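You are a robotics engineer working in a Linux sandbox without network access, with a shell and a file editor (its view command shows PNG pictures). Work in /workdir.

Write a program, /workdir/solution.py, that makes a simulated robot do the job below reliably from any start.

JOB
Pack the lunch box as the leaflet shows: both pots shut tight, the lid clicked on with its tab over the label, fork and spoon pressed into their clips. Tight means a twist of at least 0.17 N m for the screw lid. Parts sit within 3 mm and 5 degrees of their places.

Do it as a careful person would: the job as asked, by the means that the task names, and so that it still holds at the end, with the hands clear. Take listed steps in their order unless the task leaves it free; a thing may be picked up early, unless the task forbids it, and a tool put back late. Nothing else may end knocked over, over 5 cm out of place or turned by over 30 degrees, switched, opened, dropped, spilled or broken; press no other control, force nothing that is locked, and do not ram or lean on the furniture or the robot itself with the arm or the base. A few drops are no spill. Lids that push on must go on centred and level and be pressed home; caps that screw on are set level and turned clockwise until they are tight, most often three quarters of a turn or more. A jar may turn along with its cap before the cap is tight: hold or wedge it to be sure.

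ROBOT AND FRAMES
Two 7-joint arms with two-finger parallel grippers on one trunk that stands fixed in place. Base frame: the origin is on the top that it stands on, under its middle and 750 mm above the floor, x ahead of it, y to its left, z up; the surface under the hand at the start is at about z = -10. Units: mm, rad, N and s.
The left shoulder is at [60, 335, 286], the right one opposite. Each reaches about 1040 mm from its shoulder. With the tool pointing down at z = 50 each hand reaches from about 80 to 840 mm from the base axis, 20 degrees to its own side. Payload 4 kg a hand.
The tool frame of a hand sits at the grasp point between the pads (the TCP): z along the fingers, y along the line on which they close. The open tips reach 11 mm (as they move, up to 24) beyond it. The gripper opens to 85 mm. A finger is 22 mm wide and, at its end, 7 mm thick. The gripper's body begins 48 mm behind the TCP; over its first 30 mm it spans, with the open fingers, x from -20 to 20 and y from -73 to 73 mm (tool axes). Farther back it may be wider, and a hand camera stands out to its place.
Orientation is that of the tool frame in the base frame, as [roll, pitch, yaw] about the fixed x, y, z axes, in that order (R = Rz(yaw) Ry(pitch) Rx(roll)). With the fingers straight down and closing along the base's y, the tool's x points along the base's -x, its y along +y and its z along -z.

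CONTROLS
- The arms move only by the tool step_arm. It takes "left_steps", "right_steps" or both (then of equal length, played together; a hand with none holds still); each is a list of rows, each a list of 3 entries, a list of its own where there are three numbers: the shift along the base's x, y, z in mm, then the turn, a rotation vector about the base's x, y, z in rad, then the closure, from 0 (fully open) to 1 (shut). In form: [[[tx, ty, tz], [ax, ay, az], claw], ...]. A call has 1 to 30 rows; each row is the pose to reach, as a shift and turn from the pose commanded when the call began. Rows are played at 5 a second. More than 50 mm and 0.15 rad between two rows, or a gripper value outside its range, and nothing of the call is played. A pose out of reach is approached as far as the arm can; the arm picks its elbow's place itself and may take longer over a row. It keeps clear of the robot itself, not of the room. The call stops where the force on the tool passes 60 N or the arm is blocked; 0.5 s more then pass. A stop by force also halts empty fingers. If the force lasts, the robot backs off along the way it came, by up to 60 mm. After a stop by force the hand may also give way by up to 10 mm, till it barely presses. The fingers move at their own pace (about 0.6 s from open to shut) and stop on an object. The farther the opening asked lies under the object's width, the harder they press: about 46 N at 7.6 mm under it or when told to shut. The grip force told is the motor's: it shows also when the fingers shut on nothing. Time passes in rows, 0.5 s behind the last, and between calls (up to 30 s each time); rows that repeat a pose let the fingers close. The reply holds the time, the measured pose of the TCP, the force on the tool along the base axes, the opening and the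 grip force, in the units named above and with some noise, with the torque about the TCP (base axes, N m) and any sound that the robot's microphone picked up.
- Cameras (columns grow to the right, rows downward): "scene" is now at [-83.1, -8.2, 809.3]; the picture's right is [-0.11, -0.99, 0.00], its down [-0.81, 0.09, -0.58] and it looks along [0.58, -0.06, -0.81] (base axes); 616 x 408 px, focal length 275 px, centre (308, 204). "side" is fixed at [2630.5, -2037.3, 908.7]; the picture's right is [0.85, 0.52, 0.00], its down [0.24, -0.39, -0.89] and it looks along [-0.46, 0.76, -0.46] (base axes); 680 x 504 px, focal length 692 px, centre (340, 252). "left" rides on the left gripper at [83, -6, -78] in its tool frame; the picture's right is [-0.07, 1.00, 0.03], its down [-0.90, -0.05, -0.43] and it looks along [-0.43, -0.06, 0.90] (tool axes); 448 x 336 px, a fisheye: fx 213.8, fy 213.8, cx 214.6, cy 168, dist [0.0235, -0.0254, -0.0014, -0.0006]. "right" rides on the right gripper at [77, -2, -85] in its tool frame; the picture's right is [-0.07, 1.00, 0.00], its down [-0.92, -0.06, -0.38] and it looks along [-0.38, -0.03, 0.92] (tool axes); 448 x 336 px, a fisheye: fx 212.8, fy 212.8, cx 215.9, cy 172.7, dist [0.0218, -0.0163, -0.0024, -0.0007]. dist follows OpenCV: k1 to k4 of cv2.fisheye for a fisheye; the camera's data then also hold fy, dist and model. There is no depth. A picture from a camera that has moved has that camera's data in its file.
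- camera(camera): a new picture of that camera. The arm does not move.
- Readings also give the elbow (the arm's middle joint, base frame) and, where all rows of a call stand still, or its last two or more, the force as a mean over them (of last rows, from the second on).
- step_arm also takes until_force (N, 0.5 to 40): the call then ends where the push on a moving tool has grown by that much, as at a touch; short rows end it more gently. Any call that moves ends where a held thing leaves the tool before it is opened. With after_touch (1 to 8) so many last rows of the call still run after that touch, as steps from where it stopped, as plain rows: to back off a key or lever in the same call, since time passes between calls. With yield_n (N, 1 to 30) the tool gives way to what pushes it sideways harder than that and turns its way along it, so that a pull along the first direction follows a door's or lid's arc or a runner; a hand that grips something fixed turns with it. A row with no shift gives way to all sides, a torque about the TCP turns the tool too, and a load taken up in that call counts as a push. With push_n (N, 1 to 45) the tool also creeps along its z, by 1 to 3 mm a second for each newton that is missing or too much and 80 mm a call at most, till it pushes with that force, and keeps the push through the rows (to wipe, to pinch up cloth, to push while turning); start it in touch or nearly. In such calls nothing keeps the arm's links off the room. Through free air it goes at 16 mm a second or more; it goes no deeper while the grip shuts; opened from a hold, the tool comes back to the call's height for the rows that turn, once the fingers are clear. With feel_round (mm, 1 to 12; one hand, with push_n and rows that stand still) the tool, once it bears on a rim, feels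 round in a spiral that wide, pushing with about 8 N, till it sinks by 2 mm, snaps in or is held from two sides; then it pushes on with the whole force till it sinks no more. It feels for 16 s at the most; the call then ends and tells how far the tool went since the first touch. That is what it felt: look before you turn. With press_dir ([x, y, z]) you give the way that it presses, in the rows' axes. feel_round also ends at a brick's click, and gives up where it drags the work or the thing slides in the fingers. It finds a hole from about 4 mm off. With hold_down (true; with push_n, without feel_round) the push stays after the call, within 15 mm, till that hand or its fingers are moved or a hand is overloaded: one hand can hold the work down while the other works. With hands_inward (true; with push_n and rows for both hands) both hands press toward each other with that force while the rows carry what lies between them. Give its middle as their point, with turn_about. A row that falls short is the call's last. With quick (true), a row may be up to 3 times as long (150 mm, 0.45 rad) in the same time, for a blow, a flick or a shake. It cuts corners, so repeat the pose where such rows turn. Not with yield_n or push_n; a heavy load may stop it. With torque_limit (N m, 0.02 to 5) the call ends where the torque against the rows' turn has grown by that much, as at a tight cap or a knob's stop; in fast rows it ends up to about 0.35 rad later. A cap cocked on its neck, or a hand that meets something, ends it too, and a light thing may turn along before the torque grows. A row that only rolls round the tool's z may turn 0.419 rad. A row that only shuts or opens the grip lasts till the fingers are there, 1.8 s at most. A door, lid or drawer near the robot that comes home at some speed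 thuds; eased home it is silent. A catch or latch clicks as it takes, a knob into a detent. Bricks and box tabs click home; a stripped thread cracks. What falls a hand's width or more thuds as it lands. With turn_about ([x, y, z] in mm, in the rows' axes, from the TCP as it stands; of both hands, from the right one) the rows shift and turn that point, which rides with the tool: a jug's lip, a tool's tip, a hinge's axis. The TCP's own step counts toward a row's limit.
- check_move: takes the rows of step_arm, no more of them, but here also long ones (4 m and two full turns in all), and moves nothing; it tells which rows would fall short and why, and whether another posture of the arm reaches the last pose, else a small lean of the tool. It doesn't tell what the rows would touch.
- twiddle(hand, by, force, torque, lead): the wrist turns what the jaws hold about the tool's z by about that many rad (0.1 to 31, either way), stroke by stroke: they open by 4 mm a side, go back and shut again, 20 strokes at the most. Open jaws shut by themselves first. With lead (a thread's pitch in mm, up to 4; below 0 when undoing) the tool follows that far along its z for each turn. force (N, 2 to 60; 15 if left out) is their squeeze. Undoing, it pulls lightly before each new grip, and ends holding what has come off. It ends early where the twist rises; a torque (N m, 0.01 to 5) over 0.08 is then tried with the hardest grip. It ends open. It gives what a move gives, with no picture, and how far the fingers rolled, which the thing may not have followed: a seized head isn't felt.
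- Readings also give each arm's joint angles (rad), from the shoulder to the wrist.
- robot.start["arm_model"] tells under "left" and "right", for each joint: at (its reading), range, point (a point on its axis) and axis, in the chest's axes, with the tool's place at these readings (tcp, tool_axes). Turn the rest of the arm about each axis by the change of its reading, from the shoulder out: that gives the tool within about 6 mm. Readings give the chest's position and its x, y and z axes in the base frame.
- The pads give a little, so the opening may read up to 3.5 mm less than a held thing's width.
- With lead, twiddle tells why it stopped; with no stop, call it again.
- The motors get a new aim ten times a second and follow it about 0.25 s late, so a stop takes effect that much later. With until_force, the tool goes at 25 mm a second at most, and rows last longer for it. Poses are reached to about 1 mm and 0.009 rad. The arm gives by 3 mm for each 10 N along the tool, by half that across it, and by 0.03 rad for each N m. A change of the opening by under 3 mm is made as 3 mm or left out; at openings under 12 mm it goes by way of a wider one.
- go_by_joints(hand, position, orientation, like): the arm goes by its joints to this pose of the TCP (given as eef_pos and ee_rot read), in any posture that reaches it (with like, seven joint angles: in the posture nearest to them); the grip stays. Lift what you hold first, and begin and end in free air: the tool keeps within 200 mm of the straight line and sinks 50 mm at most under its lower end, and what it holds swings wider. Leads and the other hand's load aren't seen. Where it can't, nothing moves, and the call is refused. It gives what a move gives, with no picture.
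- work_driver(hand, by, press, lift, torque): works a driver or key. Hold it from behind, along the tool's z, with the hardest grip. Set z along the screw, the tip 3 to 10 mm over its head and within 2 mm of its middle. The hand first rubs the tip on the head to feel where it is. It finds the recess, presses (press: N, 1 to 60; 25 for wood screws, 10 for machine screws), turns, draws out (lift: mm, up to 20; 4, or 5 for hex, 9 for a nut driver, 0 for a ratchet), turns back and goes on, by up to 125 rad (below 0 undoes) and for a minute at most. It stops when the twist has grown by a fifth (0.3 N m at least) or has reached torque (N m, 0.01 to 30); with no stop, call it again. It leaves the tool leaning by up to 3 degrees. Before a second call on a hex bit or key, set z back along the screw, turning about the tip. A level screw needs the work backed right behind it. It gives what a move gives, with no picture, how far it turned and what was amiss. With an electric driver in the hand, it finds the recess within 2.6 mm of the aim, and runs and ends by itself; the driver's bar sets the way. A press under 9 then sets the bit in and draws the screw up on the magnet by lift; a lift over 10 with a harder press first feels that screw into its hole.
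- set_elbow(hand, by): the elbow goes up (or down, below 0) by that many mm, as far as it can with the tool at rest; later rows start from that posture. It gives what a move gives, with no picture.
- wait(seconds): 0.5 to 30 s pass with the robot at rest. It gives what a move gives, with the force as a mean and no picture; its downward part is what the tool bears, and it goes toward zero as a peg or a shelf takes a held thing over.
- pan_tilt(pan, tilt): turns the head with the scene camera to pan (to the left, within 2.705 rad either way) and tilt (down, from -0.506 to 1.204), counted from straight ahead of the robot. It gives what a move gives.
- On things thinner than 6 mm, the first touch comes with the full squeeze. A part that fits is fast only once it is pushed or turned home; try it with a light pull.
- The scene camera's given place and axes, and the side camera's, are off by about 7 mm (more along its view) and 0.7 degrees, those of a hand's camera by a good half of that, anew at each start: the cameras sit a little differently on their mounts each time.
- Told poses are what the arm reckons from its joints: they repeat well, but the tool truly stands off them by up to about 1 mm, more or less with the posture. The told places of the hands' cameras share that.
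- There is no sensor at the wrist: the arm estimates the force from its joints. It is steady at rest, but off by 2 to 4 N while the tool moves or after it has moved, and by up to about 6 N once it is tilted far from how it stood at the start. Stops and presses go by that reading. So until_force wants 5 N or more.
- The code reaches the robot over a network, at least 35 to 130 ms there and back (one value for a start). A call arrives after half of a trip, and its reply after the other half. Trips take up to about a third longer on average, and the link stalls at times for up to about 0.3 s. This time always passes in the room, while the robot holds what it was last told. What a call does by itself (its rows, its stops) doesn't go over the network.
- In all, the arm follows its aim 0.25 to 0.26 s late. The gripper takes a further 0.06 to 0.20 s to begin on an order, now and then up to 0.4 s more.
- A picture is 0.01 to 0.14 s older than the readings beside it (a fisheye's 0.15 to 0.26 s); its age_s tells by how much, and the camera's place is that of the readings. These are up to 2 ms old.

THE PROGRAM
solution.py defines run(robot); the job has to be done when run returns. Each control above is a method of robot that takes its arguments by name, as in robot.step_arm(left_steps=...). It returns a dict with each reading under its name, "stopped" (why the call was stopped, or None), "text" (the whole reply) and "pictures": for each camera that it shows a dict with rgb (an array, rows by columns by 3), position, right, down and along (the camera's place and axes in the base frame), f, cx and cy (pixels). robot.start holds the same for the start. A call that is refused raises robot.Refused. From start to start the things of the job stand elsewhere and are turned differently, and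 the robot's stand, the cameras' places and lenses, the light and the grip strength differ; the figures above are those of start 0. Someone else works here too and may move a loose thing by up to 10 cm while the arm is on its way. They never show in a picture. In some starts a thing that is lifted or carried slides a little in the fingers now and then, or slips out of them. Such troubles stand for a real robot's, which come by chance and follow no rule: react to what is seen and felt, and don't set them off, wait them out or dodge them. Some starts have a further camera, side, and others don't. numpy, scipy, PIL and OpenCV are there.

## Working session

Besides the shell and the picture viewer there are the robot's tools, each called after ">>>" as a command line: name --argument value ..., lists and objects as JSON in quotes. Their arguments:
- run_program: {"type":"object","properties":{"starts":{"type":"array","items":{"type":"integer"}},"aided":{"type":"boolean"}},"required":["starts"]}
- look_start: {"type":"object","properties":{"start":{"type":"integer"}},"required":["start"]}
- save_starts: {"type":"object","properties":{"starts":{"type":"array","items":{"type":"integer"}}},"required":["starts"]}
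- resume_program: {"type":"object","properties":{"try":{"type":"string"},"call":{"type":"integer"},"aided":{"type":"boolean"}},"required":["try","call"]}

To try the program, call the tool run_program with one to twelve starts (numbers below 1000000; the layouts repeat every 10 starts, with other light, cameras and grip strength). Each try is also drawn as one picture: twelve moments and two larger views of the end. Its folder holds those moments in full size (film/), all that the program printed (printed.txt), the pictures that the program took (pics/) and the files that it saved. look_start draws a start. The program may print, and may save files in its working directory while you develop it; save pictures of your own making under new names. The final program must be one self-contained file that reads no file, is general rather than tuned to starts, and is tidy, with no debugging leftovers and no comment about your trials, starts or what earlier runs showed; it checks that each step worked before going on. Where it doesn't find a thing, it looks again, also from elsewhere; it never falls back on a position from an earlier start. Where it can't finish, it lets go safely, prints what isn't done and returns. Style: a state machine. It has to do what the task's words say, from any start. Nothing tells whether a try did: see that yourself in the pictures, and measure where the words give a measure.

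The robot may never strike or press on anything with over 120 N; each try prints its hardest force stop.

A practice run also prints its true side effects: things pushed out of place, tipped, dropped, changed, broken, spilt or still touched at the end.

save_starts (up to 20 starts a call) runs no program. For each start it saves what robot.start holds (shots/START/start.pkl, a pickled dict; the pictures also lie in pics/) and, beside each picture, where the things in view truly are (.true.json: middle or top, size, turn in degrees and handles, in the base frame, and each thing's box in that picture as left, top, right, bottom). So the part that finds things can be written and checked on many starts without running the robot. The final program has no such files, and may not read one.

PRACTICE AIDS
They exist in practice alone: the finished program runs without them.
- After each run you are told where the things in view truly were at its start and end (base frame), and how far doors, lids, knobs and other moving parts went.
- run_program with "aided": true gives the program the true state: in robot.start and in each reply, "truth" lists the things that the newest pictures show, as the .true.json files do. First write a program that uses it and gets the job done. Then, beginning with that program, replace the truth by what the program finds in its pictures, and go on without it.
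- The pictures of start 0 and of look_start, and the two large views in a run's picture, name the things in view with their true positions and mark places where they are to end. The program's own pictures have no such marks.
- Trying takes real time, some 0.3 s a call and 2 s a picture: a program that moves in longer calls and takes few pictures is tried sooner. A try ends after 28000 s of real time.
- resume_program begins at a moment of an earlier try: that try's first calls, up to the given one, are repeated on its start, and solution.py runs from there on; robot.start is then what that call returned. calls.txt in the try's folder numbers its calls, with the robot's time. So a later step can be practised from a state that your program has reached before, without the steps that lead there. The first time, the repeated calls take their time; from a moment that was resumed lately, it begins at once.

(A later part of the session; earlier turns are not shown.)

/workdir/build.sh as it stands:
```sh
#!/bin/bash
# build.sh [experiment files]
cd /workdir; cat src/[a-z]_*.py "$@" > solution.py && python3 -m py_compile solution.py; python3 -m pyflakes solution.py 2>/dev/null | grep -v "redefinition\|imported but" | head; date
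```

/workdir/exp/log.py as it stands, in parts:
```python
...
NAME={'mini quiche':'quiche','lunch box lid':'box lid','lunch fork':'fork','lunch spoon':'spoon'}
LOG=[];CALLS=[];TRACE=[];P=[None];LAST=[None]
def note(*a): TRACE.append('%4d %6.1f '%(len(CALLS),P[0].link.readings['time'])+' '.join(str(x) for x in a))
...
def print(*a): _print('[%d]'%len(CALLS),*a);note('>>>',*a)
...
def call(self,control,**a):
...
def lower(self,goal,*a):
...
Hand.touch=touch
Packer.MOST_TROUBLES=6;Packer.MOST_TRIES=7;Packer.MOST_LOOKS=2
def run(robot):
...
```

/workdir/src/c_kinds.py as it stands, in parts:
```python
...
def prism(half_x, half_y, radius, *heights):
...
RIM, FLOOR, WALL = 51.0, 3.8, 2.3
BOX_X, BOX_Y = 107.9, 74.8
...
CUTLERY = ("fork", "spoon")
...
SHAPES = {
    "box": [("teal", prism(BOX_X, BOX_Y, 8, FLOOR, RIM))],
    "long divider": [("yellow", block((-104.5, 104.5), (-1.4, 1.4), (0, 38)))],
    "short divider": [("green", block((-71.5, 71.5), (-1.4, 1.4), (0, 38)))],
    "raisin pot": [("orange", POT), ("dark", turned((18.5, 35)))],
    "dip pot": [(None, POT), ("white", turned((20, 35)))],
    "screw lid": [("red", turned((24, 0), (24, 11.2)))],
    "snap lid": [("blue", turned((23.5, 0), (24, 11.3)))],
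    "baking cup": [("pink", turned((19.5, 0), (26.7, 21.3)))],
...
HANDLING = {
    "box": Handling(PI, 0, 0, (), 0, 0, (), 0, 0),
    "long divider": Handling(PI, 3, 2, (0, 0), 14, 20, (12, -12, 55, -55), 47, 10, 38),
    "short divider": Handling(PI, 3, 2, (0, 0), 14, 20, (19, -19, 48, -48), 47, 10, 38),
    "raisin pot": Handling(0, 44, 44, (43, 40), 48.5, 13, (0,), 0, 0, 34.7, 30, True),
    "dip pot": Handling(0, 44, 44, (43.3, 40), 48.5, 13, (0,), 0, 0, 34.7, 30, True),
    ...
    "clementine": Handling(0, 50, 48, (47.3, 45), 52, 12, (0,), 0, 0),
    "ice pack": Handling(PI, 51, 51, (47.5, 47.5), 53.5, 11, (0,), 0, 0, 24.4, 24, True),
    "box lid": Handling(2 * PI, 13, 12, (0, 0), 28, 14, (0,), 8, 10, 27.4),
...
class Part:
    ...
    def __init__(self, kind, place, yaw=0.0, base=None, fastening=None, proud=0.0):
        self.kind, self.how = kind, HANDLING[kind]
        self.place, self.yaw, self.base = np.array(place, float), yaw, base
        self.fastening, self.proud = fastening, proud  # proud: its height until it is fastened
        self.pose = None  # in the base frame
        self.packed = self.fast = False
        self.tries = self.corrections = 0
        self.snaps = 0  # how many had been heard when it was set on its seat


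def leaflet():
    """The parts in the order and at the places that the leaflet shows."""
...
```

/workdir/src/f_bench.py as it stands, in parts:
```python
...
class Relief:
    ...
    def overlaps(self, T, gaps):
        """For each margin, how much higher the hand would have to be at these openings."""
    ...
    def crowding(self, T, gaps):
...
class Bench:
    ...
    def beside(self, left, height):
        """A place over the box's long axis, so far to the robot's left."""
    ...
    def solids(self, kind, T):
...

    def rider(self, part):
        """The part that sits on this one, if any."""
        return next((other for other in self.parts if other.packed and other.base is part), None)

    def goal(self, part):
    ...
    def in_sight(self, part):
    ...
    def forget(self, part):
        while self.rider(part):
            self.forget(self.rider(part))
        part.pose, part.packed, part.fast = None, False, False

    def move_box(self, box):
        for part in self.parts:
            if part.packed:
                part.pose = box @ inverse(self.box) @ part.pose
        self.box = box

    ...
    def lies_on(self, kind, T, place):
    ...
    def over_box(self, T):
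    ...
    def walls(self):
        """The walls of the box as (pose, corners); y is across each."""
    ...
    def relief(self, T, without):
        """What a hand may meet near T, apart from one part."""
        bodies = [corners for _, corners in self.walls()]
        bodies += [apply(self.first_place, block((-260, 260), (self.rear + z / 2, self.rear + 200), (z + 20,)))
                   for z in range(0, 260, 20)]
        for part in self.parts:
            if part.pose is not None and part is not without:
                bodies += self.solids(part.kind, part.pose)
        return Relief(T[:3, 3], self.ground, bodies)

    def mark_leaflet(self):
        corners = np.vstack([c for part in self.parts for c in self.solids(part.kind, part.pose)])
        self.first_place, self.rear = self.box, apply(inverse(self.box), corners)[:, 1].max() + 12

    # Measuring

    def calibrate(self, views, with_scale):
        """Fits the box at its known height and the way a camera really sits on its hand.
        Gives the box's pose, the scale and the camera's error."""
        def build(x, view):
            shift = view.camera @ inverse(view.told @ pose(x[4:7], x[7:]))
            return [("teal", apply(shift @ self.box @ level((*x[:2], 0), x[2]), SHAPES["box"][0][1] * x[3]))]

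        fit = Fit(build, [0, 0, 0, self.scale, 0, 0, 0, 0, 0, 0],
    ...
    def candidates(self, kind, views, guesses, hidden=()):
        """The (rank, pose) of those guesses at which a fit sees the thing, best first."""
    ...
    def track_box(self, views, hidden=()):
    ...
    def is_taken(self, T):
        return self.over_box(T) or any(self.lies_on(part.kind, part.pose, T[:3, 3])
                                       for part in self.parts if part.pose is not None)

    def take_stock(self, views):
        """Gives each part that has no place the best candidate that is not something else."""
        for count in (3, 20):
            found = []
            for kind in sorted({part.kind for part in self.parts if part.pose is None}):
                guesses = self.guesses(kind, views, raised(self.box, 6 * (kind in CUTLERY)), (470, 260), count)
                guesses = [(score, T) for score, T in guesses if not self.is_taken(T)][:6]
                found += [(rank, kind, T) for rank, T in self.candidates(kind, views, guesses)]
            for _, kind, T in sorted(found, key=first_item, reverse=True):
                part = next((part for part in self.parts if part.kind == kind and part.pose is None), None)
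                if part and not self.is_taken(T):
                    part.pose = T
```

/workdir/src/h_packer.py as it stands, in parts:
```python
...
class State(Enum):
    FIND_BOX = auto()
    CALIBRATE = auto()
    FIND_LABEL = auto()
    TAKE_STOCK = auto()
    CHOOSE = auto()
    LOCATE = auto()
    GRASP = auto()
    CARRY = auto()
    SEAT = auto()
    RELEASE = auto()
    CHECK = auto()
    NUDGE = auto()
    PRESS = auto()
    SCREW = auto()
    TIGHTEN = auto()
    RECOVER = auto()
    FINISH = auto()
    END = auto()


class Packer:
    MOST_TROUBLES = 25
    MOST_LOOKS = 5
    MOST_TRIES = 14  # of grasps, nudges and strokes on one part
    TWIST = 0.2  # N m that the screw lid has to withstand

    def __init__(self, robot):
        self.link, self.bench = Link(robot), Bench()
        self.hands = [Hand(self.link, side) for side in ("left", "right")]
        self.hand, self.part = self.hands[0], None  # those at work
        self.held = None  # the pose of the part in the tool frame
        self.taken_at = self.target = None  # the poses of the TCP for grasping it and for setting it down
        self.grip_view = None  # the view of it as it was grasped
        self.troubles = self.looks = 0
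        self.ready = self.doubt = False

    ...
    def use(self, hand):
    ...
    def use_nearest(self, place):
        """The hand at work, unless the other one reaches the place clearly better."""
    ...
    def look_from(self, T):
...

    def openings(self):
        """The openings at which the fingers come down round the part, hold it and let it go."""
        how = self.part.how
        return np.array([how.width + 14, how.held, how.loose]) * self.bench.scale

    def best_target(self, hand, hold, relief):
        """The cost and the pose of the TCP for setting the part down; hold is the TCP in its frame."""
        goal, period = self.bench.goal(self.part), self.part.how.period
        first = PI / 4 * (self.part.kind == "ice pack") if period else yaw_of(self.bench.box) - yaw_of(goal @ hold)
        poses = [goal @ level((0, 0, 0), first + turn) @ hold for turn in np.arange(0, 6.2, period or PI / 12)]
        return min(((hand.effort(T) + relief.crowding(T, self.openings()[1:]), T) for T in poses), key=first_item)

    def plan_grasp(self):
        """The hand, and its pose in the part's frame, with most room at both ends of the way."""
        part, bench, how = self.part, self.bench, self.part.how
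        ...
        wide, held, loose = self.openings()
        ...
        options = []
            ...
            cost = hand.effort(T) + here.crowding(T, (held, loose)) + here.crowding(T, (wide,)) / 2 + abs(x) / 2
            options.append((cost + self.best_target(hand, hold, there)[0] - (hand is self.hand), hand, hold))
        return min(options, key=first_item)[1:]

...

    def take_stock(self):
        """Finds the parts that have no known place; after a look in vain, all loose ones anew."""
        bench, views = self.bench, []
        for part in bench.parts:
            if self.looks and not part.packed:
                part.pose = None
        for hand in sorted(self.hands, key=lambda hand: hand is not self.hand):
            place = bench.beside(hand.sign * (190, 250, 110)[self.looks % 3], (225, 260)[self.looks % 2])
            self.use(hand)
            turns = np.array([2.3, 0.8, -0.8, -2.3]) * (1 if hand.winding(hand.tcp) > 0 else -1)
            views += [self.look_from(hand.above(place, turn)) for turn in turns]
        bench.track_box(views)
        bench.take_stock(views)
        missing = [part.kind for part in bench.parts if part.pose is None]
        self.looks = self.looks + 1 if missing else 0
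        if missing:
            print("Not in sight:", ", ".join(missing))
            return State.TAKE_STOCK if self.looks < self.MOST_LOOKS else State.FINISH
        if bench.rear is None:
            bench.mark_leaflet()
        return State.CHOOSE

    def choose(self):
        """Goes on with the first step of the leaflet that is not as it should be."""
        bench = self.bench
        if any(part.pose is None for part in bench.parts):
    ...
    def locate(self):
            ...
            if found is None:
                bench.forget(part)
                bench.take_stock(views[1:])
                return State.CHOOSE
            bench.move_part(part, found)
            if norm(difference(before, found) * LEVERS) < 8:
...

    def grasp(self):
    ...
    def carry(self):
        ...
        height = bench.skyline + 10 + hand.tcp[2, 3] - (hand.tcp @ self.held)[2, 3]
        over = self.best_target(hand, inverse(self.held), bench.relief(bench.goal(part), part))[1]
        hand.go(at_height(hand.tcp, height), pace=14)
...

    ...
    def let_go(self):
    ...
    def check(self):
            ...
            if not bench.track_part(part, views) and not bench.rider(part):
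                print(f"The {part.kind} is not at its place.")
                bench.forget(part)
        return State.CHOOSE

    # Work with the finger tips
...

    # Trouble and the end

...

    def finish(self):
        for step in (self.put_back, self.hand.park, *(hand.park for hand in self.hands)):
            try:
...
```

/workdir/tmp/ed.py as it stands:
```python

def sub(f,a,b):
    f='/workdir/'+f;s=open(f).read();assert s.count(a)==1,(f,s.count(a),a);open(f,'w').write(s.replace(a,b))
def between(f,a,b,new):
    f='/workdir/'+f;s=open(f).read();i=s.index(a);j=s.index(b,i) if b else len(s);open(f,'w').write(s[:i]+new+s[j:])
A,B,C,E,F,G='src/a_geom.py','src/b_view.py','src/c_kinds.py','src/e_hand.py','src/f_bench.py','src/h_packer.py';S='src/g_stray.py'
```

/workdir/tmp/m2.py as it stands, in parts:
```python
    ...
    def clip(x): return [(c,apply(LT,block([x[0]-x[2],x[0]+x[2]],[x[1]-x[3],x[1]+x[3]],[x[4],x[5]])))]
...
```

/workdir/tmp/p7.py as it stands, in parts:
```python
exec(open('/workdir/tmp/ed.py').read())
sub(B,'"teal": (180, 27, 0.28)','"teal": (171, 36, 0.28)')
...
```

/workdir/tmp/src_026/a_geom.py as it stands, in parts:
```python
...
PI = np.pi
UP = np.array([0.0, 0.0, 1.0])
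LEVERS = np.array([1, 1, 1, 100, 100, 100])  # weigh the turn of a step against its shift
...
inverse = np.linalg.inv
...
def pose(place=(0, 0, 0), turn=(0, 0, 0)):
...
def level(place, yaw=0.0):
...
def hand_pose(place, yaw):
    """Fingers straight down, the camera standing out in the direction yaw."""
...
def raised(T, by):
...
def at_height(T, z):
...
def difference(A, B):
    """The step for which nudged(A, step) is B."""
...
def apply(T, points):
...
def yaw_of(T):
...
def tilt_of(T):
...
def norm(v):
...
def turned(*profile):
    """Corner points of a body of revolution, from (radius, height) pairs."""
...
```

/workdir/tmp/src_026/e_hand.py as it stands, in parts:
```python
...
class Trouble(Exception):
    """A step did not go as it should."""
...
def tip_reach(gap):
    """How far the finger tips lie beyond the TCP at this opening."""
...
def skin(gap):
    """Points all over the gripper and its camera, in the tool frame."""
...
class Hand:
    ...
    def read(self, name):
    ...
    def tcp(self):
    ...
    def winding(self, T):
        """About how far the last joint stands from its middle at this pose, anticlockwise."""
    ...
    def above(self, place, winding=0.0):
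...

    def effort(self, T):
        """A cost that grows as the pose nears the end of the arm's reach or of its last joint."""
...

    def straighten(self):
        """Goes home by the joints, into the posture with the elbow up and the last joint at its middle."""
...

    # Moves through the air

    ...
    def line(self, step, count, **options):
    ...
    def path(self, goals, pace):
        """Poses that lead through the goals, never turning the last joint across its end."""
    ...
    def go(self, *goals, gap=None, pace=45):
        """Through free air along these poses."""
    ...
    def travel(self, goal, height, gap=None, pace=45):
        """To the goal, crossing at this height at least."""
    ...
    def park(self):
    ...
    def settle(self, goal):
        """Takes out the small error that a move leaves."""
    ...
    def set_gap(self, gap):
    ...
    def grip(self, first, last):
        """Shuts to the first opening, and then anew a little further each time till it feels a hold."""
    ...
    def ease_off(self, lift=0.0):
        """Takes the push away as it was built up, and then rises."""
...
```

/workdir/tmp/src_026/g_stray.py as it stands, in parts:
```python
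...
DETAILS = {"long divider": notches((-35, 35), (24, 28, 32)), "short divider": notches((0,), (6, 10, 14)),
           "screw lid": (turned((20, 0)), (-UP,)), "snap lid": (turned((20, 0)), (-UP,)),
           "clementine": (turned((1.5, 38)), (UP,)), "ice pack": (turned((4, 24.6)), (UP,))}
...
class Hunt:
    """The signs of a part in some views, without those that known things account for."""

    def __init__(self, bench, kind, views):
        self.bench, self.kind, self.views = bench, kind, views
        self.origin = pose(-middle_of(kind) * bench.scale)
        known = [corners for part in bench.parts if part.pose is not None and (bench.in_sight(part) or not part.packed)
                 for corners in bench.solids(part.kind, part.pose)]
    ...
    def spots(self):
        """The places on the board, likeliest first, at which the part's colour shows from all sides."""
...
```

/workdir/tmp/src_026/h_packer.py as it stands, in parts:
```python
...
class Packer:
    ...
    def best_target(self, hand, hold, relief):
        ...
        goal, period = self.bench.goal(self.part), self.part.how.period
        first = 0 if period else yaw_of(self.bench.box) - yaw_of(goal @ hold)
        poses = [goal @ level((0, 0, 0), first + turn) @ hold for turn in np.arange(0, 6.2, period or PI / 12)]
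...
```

View /workdir/tmp/m.png

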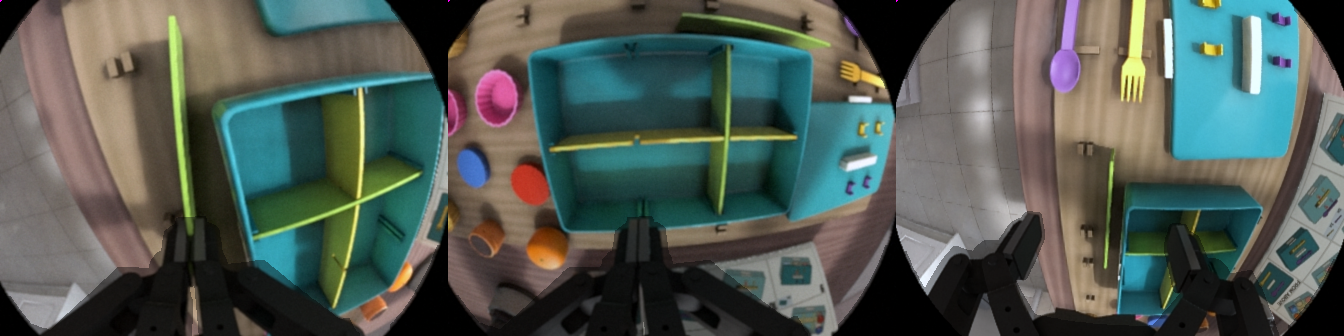

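```bash
cd /workdir && cat > tmp/e.py <<'E'
exec(open('/workdir/tmp/ed.py').read())
sub(C,'(47.5, 47.5), 53.5, 11,','(47.5, 47.5), 55, 15,')
sub(G,'first = PI / 4 * (self.part.kind == "ice pack") if period','first = 0 if period')
sub(C,'turned((23.5, 0), (24, 11.3))','turned((23.8, 0), (23.9, 11.3))')
sub(C,'''        self.pose = None  # in the base frame
        self.packed = self.fast = False
''','''        self.pose = self.home = None  # in the base frame: where it is, and where it last stood on the board
        self.packed = self.fast = self.astray = False
''')
sub(F,'''        part.pose, part.packed, part.fast = None, False, False
''','''        part.pose, part.packed, part.fast, part.astray = None, False, False, True
''')
sub(F,'''        bodies = [corners for _, corners in self.walls()]
''','''        bodies = [corners for _, corners in self.walls()] + [apply(self.box, prism(BOX_X, BOX_Y, 8, FLOOR + 1.5))]
''')
sub(F,'for part in self.parts for c in self.solids(part.kind, part.pose)])','for part in self.known() for c in self.solids(part.kind, part.pose)])')
sub(F,'''        for part in self.parts:
            if part.pose is not None and part is not without:
''','''        for part in self.known():
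            if part is not without:
''')
sub(F,'''any(self.lies_on(part.kind, part.pose, T[:3, 3])
                                       for part in self.parts if part.pose is not None)''','any(self.lies_on(part.kind, part.pose, T[:3, 3]) for part in self.known())')
sub(F,'''    def rider(self, part):''','''    def known(self):
        return [part for part in self.parts if part.pose is not None]

    def rider(self, part):''')
sub(F,'''    # Measuring
''','''    def headroom(self, place):
        """The place at a height where a hand may turn without meeting the leaflet."""
        behind = apply(inverse(self.first_place), place)[1] - self.rear
        return np.r_[place[:2], self.ground + max(125, 205 + 2 * behind)]

    # Measuring
''')
between(F,'        for count in (3, 20):',None,'''        for count in (3, 20):
            found, wanted = [], [part for part in self.parts if part.pose is None and not part.astray]
            for kind in sorted({part.kind for part in wanted}):
                guesses = self.guesses(kind, views, raised(self.box, 6 * (kind in CUTLERY)), (470, 260), count)
                guesses = [(score, T) for score, T in guesses if not self.is_taken(T)][:6]
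                found += [(rank, kind, T) for rank, T in self.candidates(kind, views, guesses)]
            for _, kind, T in sorted(found, key=first_item, reverse=True):
                part = next((part for part in wanted if part.kind == kind and part.pose is None), None)
                if part and not self.is_taken(T):
                    part.pose = part.home = T
''')
# hand
between(E,'    def straighten(self):','    # Moves through the air','''    def swing(self, T):
        """Goes by the joints, into the posture nearest to elbow up and last joint at its middle."""
        self.link.call("go_by_joints", hand=self.side, position=T[:3, 3].tolist(), like=[0, 0.55, 0, 1.2, 0, 1.4, 0],
                       orientation=Rotation.from_matrix(T[:3, :3]).as_euler("xyz").tolist())

    def straighten(self):
        try:
            self.swing(self.home)
        except Trouble as trouble:
            print(trouble)
            self.park()

''')
# packer
sub(G,'    RECOVER = auto()','    SEARCH = auto()\n    RETRIEVE = auto()\n    HAND_OVER = auto()\n    SET_BACK = auto()\n    RECOVER = auto()')
sub(G,'''        self.grip_view = None  # the view of it as it was grasped
''','''        self.grip_view = self.overview = None  # the views of it as it was grasped, and of the whole board
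        self.random = np.random.default_rng(0)
''')
between(G,'    def openings(self):','    def plan_grasp','''    def openings(self, how=None):
        """The openings at which the fingers come down round the part, hold it and let it go."""
        how = how or self.part.how
        return np.array([how.width + 14, how.held, how.loose]) * self.bench.scale

    def best_target(self, hand, hold, goal, relief=None):
        """The cost and the pose of the TCP for setting the part down; hold is the TCP in its frame."""
        period, relief = self.part.how.period, relief or self.bench.relief(goal, self.part)
        first = 0 if period else yaw_of(self.bench.box) - yaw_of(goal @ hold)
        poses = [goal @ level((0, 0, 0), first + turn) @ hold for turn in np.arange(0, 6.2, period or PI / 12)]
        return min(((hand.effort(T) + relief.crowding(T, self.openings()[1:]), T) for T in poses), key=first_item)

''')
sub(G,'''            options.append((cost + self.best_target(hand, hold, there)[0] - (hand is self.hand), hand, hold))''','''            cost += self.best_target(hand, hold, bench.goal(part), there)[0]
            options.append((cost - (hand is self.hand), hand, hold))''')
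s=open(G).read().replace('inverse(self.held), bench.relief(bench.goal(part), part))[1]','inverse(self.held), bench.goal(part))[1]');open(G,'w').write(s)
between(G,'    def take_stock(self):','        for part in bench.parts:\n            if not part.packed:\n                state = State.LOCATE','''    def take_stock(self):
        """Finds the loose parts anew, from other places each time. What doesn't stand on the board is astray."""
        bench, self.overview = self.bench, []
        for part in bench.parts:
            part.pose = part.pose if part.packed else None
        for hand in sorted(self.hands, key=lambda hand: hand is not self.hand):
            place = bench.beside(hand.sign * (190, 250, 110)[self.looks % 3], (225, 260)[self.looks % 2])
            self.use(hand)
            self.overview += [self.look_from(hand.above(place, turn)) for turn in hand.round_trip()]
        if not bench.lid.astray:
            bench.track_box(self.overview)
        bench.take_stock(self.overview)
        self.looks += 1
        for part in bench.parts:
            part.astray = part.pose is None
        if bench.rear is None:
            bench.mark_leaflet()
        return State.CHOOSE

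    def choose(self):
        """Goes on with what is astray, or else the first step of the leaflet that is not as it should be."""
        bench = self.bench
        if not self.overview and len(bench.known()) < len(bench.parts):
            return State.TAKE_STOCK
''')
sub(G,'''        for part in bench.parts:
            if not part.packed:
                state = State.LOCATE
''','''        for part in sorted(bench.parts, key=lambda part: part.tries if part.astray else np.inf):
            if not part.packed:
                state = State.SEARCH if part.astray else State.LOCATE
''')
sub(G,'''                bench.forget(part)
                bench.take_stock(views[1:])
                return State.CHOOSE
''','''                part.packed and bench.forget(part)
                return State.TAKE_STOCK
''')
sub(G,'''                part.packed and bench.forget(part)
''','''                if part.packed:
                    bench.forget(part)
''')
sub(G,'''                print(f"The {part.kind} is not at its place.")
                bench.forget(part)
        return State.CHOOSE
''','''                print(f"The {part.kind} is not at its place.")
                bench.forget(part)
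        return State.TAKE_STOCK if any(part.astray for part in bench.parts) else State.CHOOSE
''')
sub(G,'''        if not self.overview and len(bench.known()) < len(bench.parts):
            return State.TAKE_STOCK
''','')
sub(G,'    MOST_LOOKS = 5\n','')
sub(E,'''    def effort(self, T):''','''    def round_trip(self):
        """Windings from which the camera sees a place from all sides, the nearest first."""
        return np.array([2.3, 0.8, -0.8, -2.3]) * (1 if self.winding(self.tcp) > 0 else -1)

    def effort(self, T):''')
between(G,'    # Trouble and the end','    def finish(self):','''    # Bringing back a part that has gone astray

    def search(self):
        part, bench = self.part, self.bench
        for place in Hunt(bench, part.kind, self.overview).spots():
            hand, views = self.use_nearest(bench.headroom(place)), []
            for aside in (0, 120):
                for turn in hand.round_trip():
                    stand = bench.headroom(apply(hand.above(place, turn), (0, aside, 0)))
                    views.append(self.look_from(hand.above(stand, turn)))
            rank, T = Hunt(bench, part.kind, views).near(place, self.random)
            if rank > Hunt.FOUND:
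                return {"board": State.CHECK, "goal": State.CHECK, None: State.RETRIEVE}[bench.turn_up(part, T)]
        part.astray = False
        raise Trouble(f"the {part.kind} is not in sight")

    def plan_retrieval(self):
        """The hand, its handling and its pose in the part's frame; each try varies the choice."""
        part, options = self.part, []
        here = self.bench.relief(part.pose, part)
        for (cost, how, hold), hand in product(holds(part.kind, self.bench.scale), self.hands):
            T, (wide, held, loose) = part.pose @ hold, self.openings(how)
            lean, askew = PI - tilt_of(T), PI - tilt_of(hold)
            if lean < 0.9 and not 0.8 < askew < 1.5:
                cost += hand.effort(T) + 15 * lean ** 2 + 5 * min(askew, 1) + self.random.normal(0, part.tries / 2)
                options.append((cost + here.crowding(T, (held, loose)) + here.crowding(T, (wide,)) / 2, hand, how, hold))
        if not options:
            raise Trouble(f"there is no way to take the {part.kind} as it lies")
        return min(options, key=first_item)[1:]

    def take(self, hand, how, T, lying):
        """Advances along the fingers to T and shuts them on the part that is lying so."""
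        wide, held, _ = self.openings(how)
        hand.settle(T @ pose((0, 0, -30)))
        if hand.lower(T, 3, 6):
            hand.settle(hand.tcp @ pose((0, 0, -1)))
        hand.grip(*np.multiply(how.shut, self.bench.scale))
        if not held / 2 < hand.gap < held + 5:
            hand.set_gap(wide)
            raise Trouble(f"the fingers do not close on the {self.part.kind} as they should")
        self.hand, self.held = hand, inverse(hand.tcp) @ lying

    def retrieve(self):
        part, bench = self.part, self.bench
        hand, how, hold = self.plan_retrieval()
        T, (wide, _, loose), relief = part.pose @ hold, self.openings(how), bench.relief(part.pose, part)
        gap = next((gap for gap in np.arange(wide, loose, -2) if not relief.overlaps(raised(T, 3), (gap,))[1]), loose)
        self.use(hand).travel(T @ pose((0, 0, -45)), bench.cruise + 20, gap, 20)
        self.take(hand, how, T, part.pose)
        self.taken_at = hand.tcp
        hand.go(raised(hand.tcp, 40), pace=8)
        hand.go(at_height(hand.tcp, bench.cruise + 110), pace=20)
        return State.SET_BACK if tilt_of(hold) > 2 else State.HAND_OVER

    def hand_over(self):
        """The other hand takes the part from its top, in the air between the arms."""
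        part, bench, giver, hold = self.part, self.bench, self.hand, inverse(self.held)
        taker = next(hand for hand in self.hands if hand is not giver)
        second = second_hold(part.kind, bench.scale, hold, giver.gap)
        inward = np.sin(np.arccos(np.clip(hold[:3, 2] @ second[:3, 2], -1, 1)) / 2)
        wanted = [(0, -hand.sign * inward, -np.sqrt(1 - inward ** 2)) for hand in (giver, taker)] + [UP]
        turn = Rotation.align_vectors(wanted, [hold[:3, 2], second[:3, 2], hold[:3, 0]], (1, 1, 0.01))[0]
        meeting, back = pose((520, 0, bench.ground + 330), turn.as_rotvec()), pose((0, 0, -70))
        try:
            taker.set_gap(self.openings()[0])
            taker.swing(meeting @ second @ back @ back)
            giver.swing(meeting @ hold @ back)
            giver.settle(meeting @ hold)
            self.take(taker, part.how, meeting @ second, meeting)
            self.taken_at = self.best_target(taker, second, part.home)[1]
            giver.set_gap(giver.gap + 20)
        finally:
            for hand in (giver, taker):
                hand.line(difference(hand.tcp, hand.tcp @ back), 7)
            for hand in (giver, taker):
                hand.straighten()
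        return State.SET_BACK

    def set_back(self):
        part = self.part
        self.taken_at = self.best_target(self.hand, inverse(self.held), part.home)[1]
        self.put_back()
        part.pose = None
        return State.TAKE_STOCK

    # Trouble and the end

    def put_back(self):
        hand, bench = self.hand, self.bench
        if hand.strain.any():
            hand.ease_off(4)
        if self.held is not None:
            hand.travel(raised(self.taken_at, 12), bench.cruise + 20, pace=20)
            hand.settle(raised(self.taken_at, 12))
            hand.lower(raised(self.taken_at, -1), 2, 6)
            self.let_go()

    def recover(self):
        self.put_back()
        return State.TAKE_STOCK if self.ready else State.FIND_BOX

''')
sub(G,'''            if rank > Hunt.FOUND:
                return {"board": State.CHECK, "goal": State.CHECK, None: State.RETRIEVE}[bench.turn_up(part, T)]
''','''            if rank > Hunt.FOUND:
                bench.turn_up(part, T)
                return State.RETRIEVE if part.astray else State.CHECK
''')
sub(F,'''    def move_box(self, box):''','''    def turn_up(self, part, T):
        """Notes where a part was found. It stays astray unless it stands on the board or about at its goal."""
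        part.pose, standing = T, level(np.r_[T[:2, 3], self.ground], yaw_of(T))
        part.home = standing if part.home is None else part.home
        if tilt_of(T) > 0.14:
            return
        if part.base is None or part.base.packed:
            error, height = self.error(part), T[2, 3] - self.goal(part)[2, 3]
            near = norm(error * LEVERS) < 7 if part.fastening else norm(error[:2]) < 18
            part.packed = near and abs(height) < part.proud + 4
        if part.packed:
            part.pose, part.astray = at_height(standing, T[2, 3] - height + np.clip(height, 0, part.proud)), False
        elif abs(T[2, 3] - self.ground - 1) < 3.5 and not self.over_box(T):
            part.pose, part.home, part.astray = standing, standing, False

    def move_box(self, box):''')
s=open(S).read()+'''

def holds(kind, scale):
    """The ways to take a part from any side, as (cost, handling, pose of the TCP in the part's frame)."""
    how, corners = HANDLING[kind], SHAPES[kind][kind == "box lid"][1]
    height, steps = np.ptp(corners[:, 2]), np.arange(0, 6.2, PI / 2 if how.period else PI / 12)
    spins = steps[::2] if how.width < 20 else steps
    ways = [(how, hand_pose((0, 0, 0), spin) @ pose(turn=(0, pitch, 0))) for spin in spins for pitch in steps]
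    if kind in DETAILS and kind != "clementine":  # also from top to bottom
        upright = how._replace(width=height, held=height, shut=(height - 4,) * 2, loose=height + 6)
        ways += [(upright, level((0, 0, 0), spin) @ pose(turn=(roll, 0, 0)))
                 for spin in steps for roll in (PI / 2, -PI / 2)]
    for how, R in ways:
        x, y, z = apply(inverse(R), corners * scale).T
        widest = abs(y - y.mean()) > np.ptp(y) / 2 - 0.2
        offsets = np.linspace(-0.8, 0.8, 5) * (np.ptp(x) / 2 - 12) if np.ptp(x) > 70 else (0,)
        for offset, bite in product(offsets, (12, 8, 5, 2)):
            place = x[widest].mean() + offset, y.mean(), z[widest].min() + bite - tip_reach(how.held * scale)
            yield 60 / bite + abs(offset) / 10, how, R @ pose(place)


def second_hold(kind, scale, first, gap):
    """The hold from the part's top that keeps clear of the hand with the first hold."""
    taken, options = cKDTree(apply(first, np.vstack([skin(round(gap)), skin(round(gap) + 20)]))), []
    for cost, how, hold in holds(kind, scale):
        if hold[2, 2] < -0.99:
            fingers = apply(hold, np.vstack([skin(round(how.held)), skin(round(how.width) + 14)]))
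            options.append((cost - 5 * min(taken.query(fingers, distance_upper_bound=10)[0].min(), 10), hold))
    return min(options, key=first_item)[1]
'''
s=s.replace('''account for."""

''','''account for."""

    FOUND = 0.6  # the least rank

''').replace("for part in bench.parts if part.pose is not None and (bench.in_sight(part) or not part.packed)","for part in bench.known() if bench.in_sight(part) or not part.packed")
open(S,'w').write(s)
E
python3 tmp/e.py; sed -i 's/;Packer.MOST_LOOKS=2//' exp/log.py
cat > exp/drops2.py <<'E'

# data collection: drop parts mid-carry, SEARCH them, leave them lying
def drop(self,rng):
    b=self.bench;p=self.part;h=self.hand;self.state='drop'
    height=b.skyline+10+h.tcp[2,3]-(h.tcp@self.held)[2,3]
    over=at_height(self.best_target(h,inverse(self.held),b.goal(p))[1],height)
    h.go(at_height(h.tcp,height),pace=14)
    poses=h.path([over],30);o=h.tcp;n=max(1,int(len(poses)*rng.uniform(.25,.95)))
    rows=[[list(map(float,s[:3])),list(map(float,s[3:])),float(1-(h.asked if i<n else min(self.openings()[0]+14,85))/85)] for i,s in enumerate([difference(o,T) for T in poses[:n]+[poses[n-1]]*3])]
    self.link.call('step_arm',**{h.side+'_steps':rows[:30]});self.held=None;h.asked=85
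def where(self,at):
    c=[t for l in LOG[-8:] for t in l['truth'] if NAME.get(t['name'],t['name'])==self.part.kind and all(q.pose is None or q is self.part or norm(q.pose[:2,3]-t['centre'][:2])>8 for q in self.bench.parts if q.kind==self.part.kind)]
    return c and min(c,key=lambda t:norm(at-t['centre']))
def choose(self):
    b=self.bench;rng=np.random.default_rng(int(abs(b.box[0,3])*1000))
    first=3*int(rng.random()<.6)
    if not all(p.fast for p in b.parts[:first]): return _choose(self)
    for k in ([0,1,3,4,6,13,14,15] if first==0 else [3,4,5,6,7,9,11,12,14]):
        self.part=p=b.parts[k]
        if p.pose is None: continue
        if p.base: p.place=p.place+p.base.place;p.base=None
        try:
            if self.locate() is not State.GRASP: continue
            if self.grasp() is not State.CARRY: continue
            drop(self,rng);at=self.hand.tcp[:3,3];b.forget(p)
            self.take_stock();t=where(self,at)
            if t:
                Hunt.spots=lambda s:[np.array(t['centre'])];Hunt.near=lambda s,*a:(0,None)
                try: self.search()
                except Trouble: p.astray=True
                note('@',p.kind,apply(inverse(b.box),t['centre']).round(),t['tilt'])
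        except Trouble as t:
            note('@',t);self.held=None;self.hand.set_gap(60);self.hand.go(at_height(self.hand.tcp,b.ground+150))
    return State.FINISH
_choose=Packer.choose
Packer.choose=choose
E
./build.sh exp/log.py exp/drops2.py; python3 -c "import solution"
```

```text
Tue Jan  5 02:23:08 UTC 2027
```

>>> run_program --starts '[48,49,50,51,52,53]' --aided true

```text
start 48: the program ran to its end; ended at 951 s after 507 calls; force stops 0; side effects: none; picture: runs/028_start48/film.png
truly, at the start (base frame, mm): long divider middle [322.0, -49.0, 26.0], turned 96.0 degrees; short divider middle [571.0, -62.0, 26.0], turned 111.0 degrees; short divider middle [560.0, 112.0, 26.0], turned -58.0 degrees; dip pot middle [309.0, 207.0, 24.0], turned -26.0 degrees; raisin pot middle [367.0, 339.0, 24.0], turned 178.0 degrees; baking cup middle [473.0, 166.0, 17.0], turned 98.0 degrees; mini quiche middle [306.0, 142.0, 19.0], turned 104.0 degrees; baking cup middle [461.0, 251.0, 17.0], turned 98.0 degrees; mini quiche middle [547.0, 263.0, 19.0], turned 153.0 degrees; clementine middle [315.0, 297.0, 26.0], turned 167.0 degrees; ice pack middle [445.0, 342.0, 19.0], turned -15.0 degrees; snap lid middle [409.0, 150.0, 12.0], turned -44.0 degrees; screw lid middle [372.0, 240.0, 12.0], turned -3.0 degrees; lunch box lid middle [437.0, -263.0, 21.0], turned -86.0 degrees; lunch fork middle [567.0, -257.0, 18.0], turned 98.0 degrees; lunch spoon middle [618.0, -266.0, 18.0], turned 112.0 degrees
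truly, at the end (base frame, mm): long divider middle [383.0, 57.0, 59.0], turned -135.0 degrees; short divider middle [571.0, -62.0, 26.0], turned 111.0 degrees; short divider middle [407.0, 82.0, 48.0], turned 148.0 degrees; dip pot middle [337.0, 207.0, 28.0], turned 120.0 degrees; raisin pot middle [417.0, 225.0, 28.0], turned -58.0 degrees; baking cup middle [475.0, 191.0, 17.0], turned 67.0 degrees; mini quiche middle [297.0, 155.0, 19.0], turned 97.0 degrees; baking cup middle [461.0, 251.0, 17.0], turned 98.0 degrees; mini quiche middle [547.0, 263.0, 19.0], turned 153.0 degrees; clementine middle [315.0, 297.0, 26.0], turned 167.0 degrees; ice pack middle [445.0, 342.0, 19.0], turned -15.0 degrees; snap lid middle [388.0, 182.0, 12.0], turned 155.0 degrees; screw lid middle [371.0, 242.0, 12.0], turned -4.0 degrees; lunch box lid middle [389.0, -134.0, 49.0], turned 18.0 degrees; lunch fork middle [548.0, -187.0, 13.0], turned 94.0 degrees; lunch spoon middle [468.0, -97.0, 60.0], turned 101.0 degrees
[507] Not done: long divider, short divider, short divider, raisin pot, dip pot, screw lid, snap lid, baking cup, baking cup, quiche, quiche, ice pack, clementine, box lid, fork, spoon

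start 49: the program ran to its end; ended at 840 s after 443 calls; force stops 0; side effects: none; picture: runs/028_start49/film.png
truly, at the start (base frame, mm): long divider middle [323.0, -18.0, 27.0], turned -102.0 degrees; short divider middle [531.0, -156.0, 27.0], turned 50.0 degrees; short divider middle [574.0, -2.0, 27.0], turned 83.0 degrees; dip pot middle [373.0, 119.0, 26.0], turned -29.0 degrees; raisin pot middle [479.0, 296.0, 26.0], turned 83.0 degrees; baking cup middle [516.0, 101.0, 19.0], turned 78.0 degrees; mini quiche middle [383.0, 201.0, 21.0], turned -67.0 degrees; baking cup middle [533.0, 182.0, 19.0], turned 78.0 degrees; mini quiche middle [535.0, 254.0, 21.0], turned 73.0 degrees; clementine middle [407.0, 280.0, 28.0], turned 75.0 degrees; ice pack middle [599.0, 153.0, 20.0], turned 165.0 degrees; snap lid middle [469.0, 206.0, 14.0], turned 100.0 degrees; screw lid middle [442.0, 98.0, 14.0], turned 104.0 degrees; lunch box lid middle [343.0, -280.0, 22.0], turned -112.0 degrees; lunch fork middle [457.0, -317.0, 19.0], turned -102.0 degrees; lunch spoon middle [507.0, -314.0, 20.0], turned 69.0 degrees
truly, at the end (base frame, mm): long divider middle [436.0, -43.0, 37.0], turned -107.0 degrees; short divider middle [531.0, -156.0, 27.0], turned 50.0 degrees; short divider middle [414.0, -81.0, 30.0], turned 46.0 degrees; dip pot middle [361.0, 69.0, 29.0], turned -79.0 degrees; raisin pot middle [462.0, -132.0, 29.0], turned 99.0 degrees; baking cup middle [516.0, 101.0, 19.0], turned 78.0 degrees; mini quiche middle [383.0, 201.0, 21.0], turned -67.0 degrees; baking cup middle [533.0, 182.0, 19.0], turned 78.0 degrees; mini quiche middle [535.0, 254.0, 21.0], turned 73.0 degrees; clementine middle [407.0, 280.0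, 28.0], turned 75.0 degrees; ice pack middle [599.0, 153.0, 20.0], turned 165.0 degrees; snap lid middle [434.0, 87.0, 23.0], turned 85.0 degrees; screw lid middle [442.0, 99.0, 14.0], turned 104.0 degrees; lunch box lid middle [345.0, -205.0, 48.0], turned -35.0 degrees; lunch fork middle [457.0, -317.0, 19.0], turned -102.0 degrees; lunch spoon middle [437.0, -134.0, 55.0], turned 76.0 degrees
[443] Not done: long divider, short divider, short divider, raisin pot, dip pot, screw lid, snap lid, baking cup, baking cup, quiche, quiche, ice pack, clementine, box lid, fork, spoon

start 50: the program ran to its end; ended at 1097 s after 584 calls; force stops 0; side effects: none; picture: runs/028_start50/film.png
truly, at the start (base frame, mm): long divider middle [362.0, -115.0, 21.0], turned -71.0 degrees; short divider middle [607.0, -219.0, 21.0], turned 76.0 degrees; short divider middle [596.0, -10.0, 21.0], turned -85.0 degrees; dip pot middle [364.0, 30.0, 19.0], turned 94.0 degrees; raisin pot middle [422.0, 194.0, 19.0], turned -100.0 degrees; baking cup middle [517.0, 42.0, 13.0], turned 94.0 degrees; mini quiche middle [580.0, 109.0, 15.0], turned -102.0 degrees; baking cup middle [511.0, 125.0, 13.0], turned 94.0 degrees; mini quiche middle [368.0, 103.0, 15.0], turned -149.0 degrees; clementine middle [483.0, 206.0, 21.0], turned 29.0 degrees; ice pack middle [349.0, 205.0, 14.0], turned -12.0 degrees; snap lid middle [422.0, 49.0, 7.0], turned -153.0 degrees; screw lid middle [438.0, 110.0, 7.0], turned 60.0 degrees; lunch box lid middle [460.0, -374.0, 16.0], turned -86.0 degrees; lunch fork middle [574.0, -383.0, 13.0], turned -76.0 degrees; lunch spoon middle [628.0, -373.0, 13.0], turned 94.0 degrees
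truly, at the end (base frame, mm): long divider middle [485.0, -130.0, 25.0], turned -86.0 degrees; short divider middle [642.0, -221.0, 7.0], turned 56.0 degrees; short divider middle [594.0, -9.0, 21.0], turned -86.0 degrees; dip pot middle [394.0, 24.0, 23.0], turned -110.0 degrees; raisin pot middle [525.0, -50.0, 31.0], turned -82.0 degrees; baking cup middle [517.0, 42.0, 13.0], turned 94.0 degrees; mini quiche middle [581.0, 109.0, 15.0], turned -102.0 degrees; baking cup middle [511.0, 125.0, 13.0], turned 94.0 degrees; mini quiche middle [368.0, 103.0, 15.0], turned -149.0 degrees; clementine middle [563.0, 215.0, 21.0], turned 30.0 degrees; ice pack middle [349.0, 205.0, 14.0], turned -12.0 degrees; snap lid middle [439.0, -95.0, 11.0], turned 139.0 degrees; screw lid middle [439.0, 110.0, 7.0], turned 60.0 degrees; lunch box lid middle [386.0, -159.0, 50.0], turned 94.0 degrees; lunch fork middle [572.0, -234.0, 6.0], turned 82.0 degrees; lunch spoon middle [469.0, -168.0, 9.0], turned 94.0 degrees
[157] SEAT: the short divider stops 13 mm over its place
[203] CARRY: the short divider has slipped from the fingers
[584] Not done: long divider, short divider, short divider, raisin pot, dip pot, screw lid, snap lid, baking cup, baking cup, quiche, quiche, ice pack, clementine, box lid, fork, spoon

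start 51: the program ran to its end; ended at 935 s after 511 calls; force stops 0; side effects: none; picture: runs/028_start51/film.png
truly, at the start (base frame, mm): long divider middle [314.0, -135.0, 26.0], turned -54.0 degrees; short divider middle [583.0, -63.0, 26.0], turned -68.0 degrees; short divider middle [479.0, 80.0, 26.0], turned -54.0 degrees; dip pot middle [161.0, 144.0, 25.0], turned 31.0 degrees; raisin pot middle [184.0, 85.0, 25.0], turned 28.0 degrees; baking cup middle [370.0, 102.0, 18.0], turned 126.0 degrees; mini quiche middle [227.0, 186.0, 20.0], turned 112.0 degrees; baking cup middle [320.0, 171.0, 18.0], turned 126.0 degrees; mini quiche middle [270.0, 228.0, 20.0], turned 17.0 degrees; clementine middle [245.0, -6.0, 26.0], turned 142.0 degrees; ice pack middle [393.0, 197.0, 19.0], turned 163.0 degrees; snap lid middle [246.0, 125.0, 13.0], turned -72.0 degrees; screw lid middle [292.0, 52.0, 13.0], turned 145.0 degrees; lunch box lid middle [546.0, -304.0, 21.0], turned -69.0 degrees; lunch fork middle [640.0, -204.0, 18.0], turned 122.0 degrees; lunch spoon middle [687.0, -196.0, 18.0], turned 126.0 degrees
truly, at the end (base frame, mm): long divider middle [432.0, -65.0, 30.0], turned -54.0 degrees; short divider middle [583.0, -63.0, 26.0], turned -68.0 degrees; short divider middle [453.0, -94.0, 30.0], turned 36.0 degrees; dip pot middle [374.0, -61.0, 32.0], turned -53.0 degrees; raisin pot middle [252.0, 79.0, 28.0], turned 88.0 degrees; baking cup middle [370.0, 102.0, 18.0], turned 126.0 degrees; mini quiche middle [227.0, 186.0, 20.0], turned 112.0 degrees; baking cup middle [320.0, 171.0, 18.0], turned 126.0 degrees; mini quiche middle [270.0, 228.0, 20.0], turned 17.0 degrees; clementine middle [244.0, -7.0,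 26.0], turned 143.0 degrees; ice pack middle [393.0, 197.0, 19.0], turned 163.0 degrees; snap lid middle [316.0, 35.0, 20.0], turned -97.0 degrees; screw lid middle [291.0, 52.0, 13.0], turned 145.0 degrees; lunch box lid middle [522.0, -253.0, 51.0], turned -24.0 degrees; lunch fork middle [640.0, -204.0, 18.0], turned 122.0 degrees; lunch spoon middle [574.0, -155.0, 58.0], turned 126.0 degrees
[511] Not done: long divider, short divider, short divider, raisin pot, dip pot, screw lid, snap lid, baking cup, baking cup, quiche, quiche, ice pack, clementine, box lid, fork, spoon

start 52: the program ran to its end; ended at 983 s after 522 calls; force stops 0; side effects: none; picture: runs/028_start52/film.png
truly, at the start (base frame, mm): long divider middle [341.0, -109.0, 22.0], turned -71.0 degrees; short divider middle [592.0, -179.0, 22.0], turned 114.0 degrees; short divider middle [578.0, -9.0, 22.0], turned 118.0 degrees; dip pot middle [311.0, 111.0, 21.0], turned -128.0 degrees; raisin pot middle [321.0, 51.0, 21.0], turned -65.0 degrees; baking cup middle [496.0, 61.0, 14.0], turned 95.0 degrees; mini quiche middle [566.0, 134.0, 16.0], turned 3.0 degrees; baking cup middle [488.0, 145.0, 14.0], turned 95.0 degrees; mini quiche middle [302.0, 204.0, 16.0], turned -97.0 degrees; clementine middle [458.0, 246.0, 23.0], turned -159.0 degrees; ice pack middle [392.0, 232.0, 16.0], turned -60.0 degrees; snap lid middle [401.0, 39.0, 9.0], turned 89.0 degrees; screw lid middle [399.0, 124.0, 9.0], turned 136.0 degrees; lunch box lid middle [450.0, -381.0, 18.0], turned -94.0 degrees; lunch fork middle [569.0, -360.0, 14.0], turned -85.0 degrees; lunch spoon middle [609.0, -347.0, 15.0], turned 84.0 degrees
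truly, at the end (base frame, mm): long divider middle [464.0, -113.0, 26.0], turned -85.0 degrees; short divider middle [495.0, -187.0, 50.0], turned 174.0 degrees; short divider middle [578.0, -9.0, 22.0], turned 118.0 degrees; dip pot middle [414.0, -125.0, 28.0], turned -98.0 degrees; raisin pot middle [490.0, -125.0, 28.0], turned -48.0 degrees; baking cup middle [496.0, 61.0, 14.0], turned 95.0 degrees; mini quiche middle [566.0, 134.0, 16.0], turned 3.0 degrees; baking cup middle [488.0, 145.0, 14.0], turned 95.0 degrees; mini quiche middle [302.0, 204.0, 16.0], turned -97.0 degrees; clementine middle [458.0, 246.0, 23.0], turned -159.0 degrees; ice pack middle [392.0, 232.0, 16.0], turned -60.0 degrees; snap lid middle [423.0, -157.0, 52.0], turned 63.0 degrees; screw lid middle [399.0, 124.0, 9.0], turned 136.0 degrees; lunch box lid middle [434.0, -322.0, 18.0], turned 0.0 degrees; lunch fork middle [515.0, -118.0, 38.0], turned 81.0 degrees; lunch spoon middle [520.0, -241.0, 45.0], turned 78.0 degrees
[522] Not done: long divider, short divider, short divider, raisin pot, dip pot, screw lid, snap lid, baking cup, baking cup, quiche, quiche, ice pack, clementine, box lid, fork, spoon

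start 53: the program ran to its end; ended at 926 s after 479 calls; force stops 0; side effects: none; picture: runs/028_start53/film.png
truly, at the start (base frame, mm): long divider middle [348.0, -66.0, 23.0], turned -87.0 degrees; short divider middle [604.0, -157.0, 23.0], turned 109.0 degrees; short divider middle [592.0, 25.0, 23.0], turned 117.0 degrees; dip pot middle [433.0, 273.0, 21.0], turned 133.0 degrees; raisin pot middle [517.0, 298.0, 21.0], turned 26.0 degrees; baking cup middle [512.0, 119.0, 14.0], turned 93.0 degrees; mini quiche middle [360.0, 193.0, 16.0], turned -42.0 degrees; baking cup middle [508.0, 206.0, 14.0], turned 93.0 degrees; mini quiche middle [351.0, 127.0, 16.0], turned 63.0 degrees; clementine middle [349.0, 278.0, 23.0], turned 179.0 degrees; ice pack middle [586.0, 210.0, 16.0], turned 54.0 degrees; snap lid middle [444.0, 188.0, 9.0], turned -160.0 degrees; screw lid middle [414.0, 100.0, 9.0], turned -90.0 degrees; lunch box lid middle [436.0, -345.0, 18.0], turned -91.0 degrees; lunch fork middle [552.0, -339.0, 14.0], turned -95.0 degrees; lunch spoon middle [614.0, -332.0, 15.0], turned 84.0 degrees
truly, at the end (base frame, mm): long divider middle [389.0, -65.0, 23.0], turned -87.0 degrees; short divider middle [471.0, -111.0, 8.0], turned 149.0 degrees; short divider middle [592.0, 25.0, 23.0], turned 117.0 degrees; dip pot middle [494.0, 76.0, 25.0], turned -98.0 degrees; raisin pot middle [506.0, 207.0, 33.0], turned 25.0 degrees; baking cup middle [512.0, 119.0, 14.0], turned 93.0 degrees; mini quiche middle [360.0, 193.0, 16.0], turned -42.0 degrees; baking cup middle [507.0, 205.0, 14.0], turned 92.0 degrees; mini quiche middle [351.0, 127.0, 16.0], turned 63.0 degrees; clementine middle [349.0, 278.0, 23.0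], turned 179.0 degrees; ice pack middle [586.0, 210.0, 16.0], turned 54.0 degrees; snap lid middle [438.0, -77.0, 16.0], turned -168.0 degrees; screw lid middle [413.0, 101.0, 9.0], turned -91.0 degrees; lunch box lid middle [459.0, -165.0, 65.0], turned 32.0 degrees; lunch fork middle [542.0, -119.0, 70.0], turned 49.0 degrees; lunch spoon middle [554.0, -241.0, 7.0], turned 66.0 degrees
[479] Not done: long divider, short divider, short divider, raisin pot, dip pot, screw lid, snap lid, baking cup, baking cup, quiche, quiche, ice pack, clementine, box lid, fork, spoon
```

```bash
cd /workdir && sed -i 's/first=3\*int(rng.random()<.6)/first=3/; s/\[3,4,5,6,7,9,11,12,14\]/[4,5,6,7,9,11,12,14]/' exp/drops2.py && ./build.sh exp/log.py exp/drops2.py; grep -h "@" runs/028*/trace.txt | cut -c14- | tr '\n' ';'; grep -B12 -A2 "stops 13" runs/028_start50/trace.txt | cut -c1-170
```

```text
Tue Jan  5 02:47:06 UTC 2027
 long divider [-3. 10. 72.] 0; raisin pot [142. -18.  22.] 83; dip pot [169.  73.  22.] 83; snap lid [150.  28.   6.] 180; box lid [-177.   39.   44.] 17; fork [-188.  -70.    7.] 5; spoon [-87.  -5.  54.] 17; long divider [ 4. -3. 29.] 91; short divider [-37.   4.  23.] 96; raisin pot [-77. -45.  21.] 180; dip pot [106.  99.  22.] 83; snap lid [132.  31.  14.] 21; box lid [-169.   30.   45.] 16; the fingers met something on their way down to the fork; spoon [-77. -19.  47.] 32; long divider [-0. -0. 24.] 0; raisin pot [ 75. -46.  30.] 137; dip pot [162.  78.  22.] 83; snap lid [36. 43. 10.] 0; box lid [-77.   8.  65.] 6; fork [-110.  -81.    5.] 180; spoon [-38.  17.   8.] 0; long divider [ 1.  0. 24.] 0; short divider [-36.   0.  24.] 0; raisin pot [224.  59.  22.] 84; dip pot [37. 45. 26.] 83; snap lid [149.  35.  14.] 18; box lid [-204.   37.   45.] 13; the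 fingers met something on their way down to the fork; spoon [-156.  -62.   52.] 12; long divider [ 0.  1. 23.] 0; short divider [-68. -28.  48.] 93; raisin pot [-17. -24.  26.] 83; dip pot [-6. 52. 26.] 83; snap lid [-39.  45.  49.] 12; box lid [-184.   40.   39.] 19; fork [ -9. -50.  35.] 97; spoon [-132.  -43.   42.] 27; long divider [ 2. 82. 21.] 5; short divider [-50.   2.   6.] 90; raisin pot [266. -49.  31.] 50; dip pot [135. -30.  23.] 83; snap lid [-14.  33.  14.] 0; box lid [-111.   16.   62.] 7; fork [-61. -68.  68.] 6; spoon [-183.  -75.    5.] 0;  92  181.1 seat -> RELEASE d [ 0.13  0.04 -0.1 ] push 10.0 w -0.7 yaw 180
 103  202.0 check right m 96 94 lon[-0.1  0.3]0.4 true-est [-0.1  0.3  1.1] yaw 0.2 tilt 0
 103  202.0 == LOCATE short divider
 108  210.1 locate right m 88 0 true-est [ 0.   0.4 -0.9] yaw 0.2 tilt 0 gap 84.6 0.1 w 1.1
 119  221.1 grasp right m 100 true-est [ 1.   0.5 -0.9] yaw -0.8 tilt 0 gap 2.7 34.9 w 1.1
 122  226.5    in hand 0.95 [ 0.2 -0.1 -1.7  0.   0.7  0.2] 0.88 [0.1 0.2 0.2 0.  0.3 0.1] true-est [ 1.3  0.5 -0.2] yaw 0.5 tilt 0 gap 2.7
 123  228.0 carry right m 94 87 76 73
 132  239.6    met at 14.9 [ 0. -0.]
 138  245.2    met at 17.8 [ 0.7 -0. ]
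 145  252.4    met at 15.5 [-0.7 -0. ]
 148  255.4    met at 18.7 [ 1.4 -0. ]
 155  263.2    met at 9.7 [-1.4 -0. ]
 157  265.3 >>> SEAT: the short divider stops 13 mm over its place
 165  280.1 recover right 
 182  311.2 take_stock [('short divider', 'true-est [ 0.6 -0.3  0.9] yaw 1.1 tilt 0')]
```

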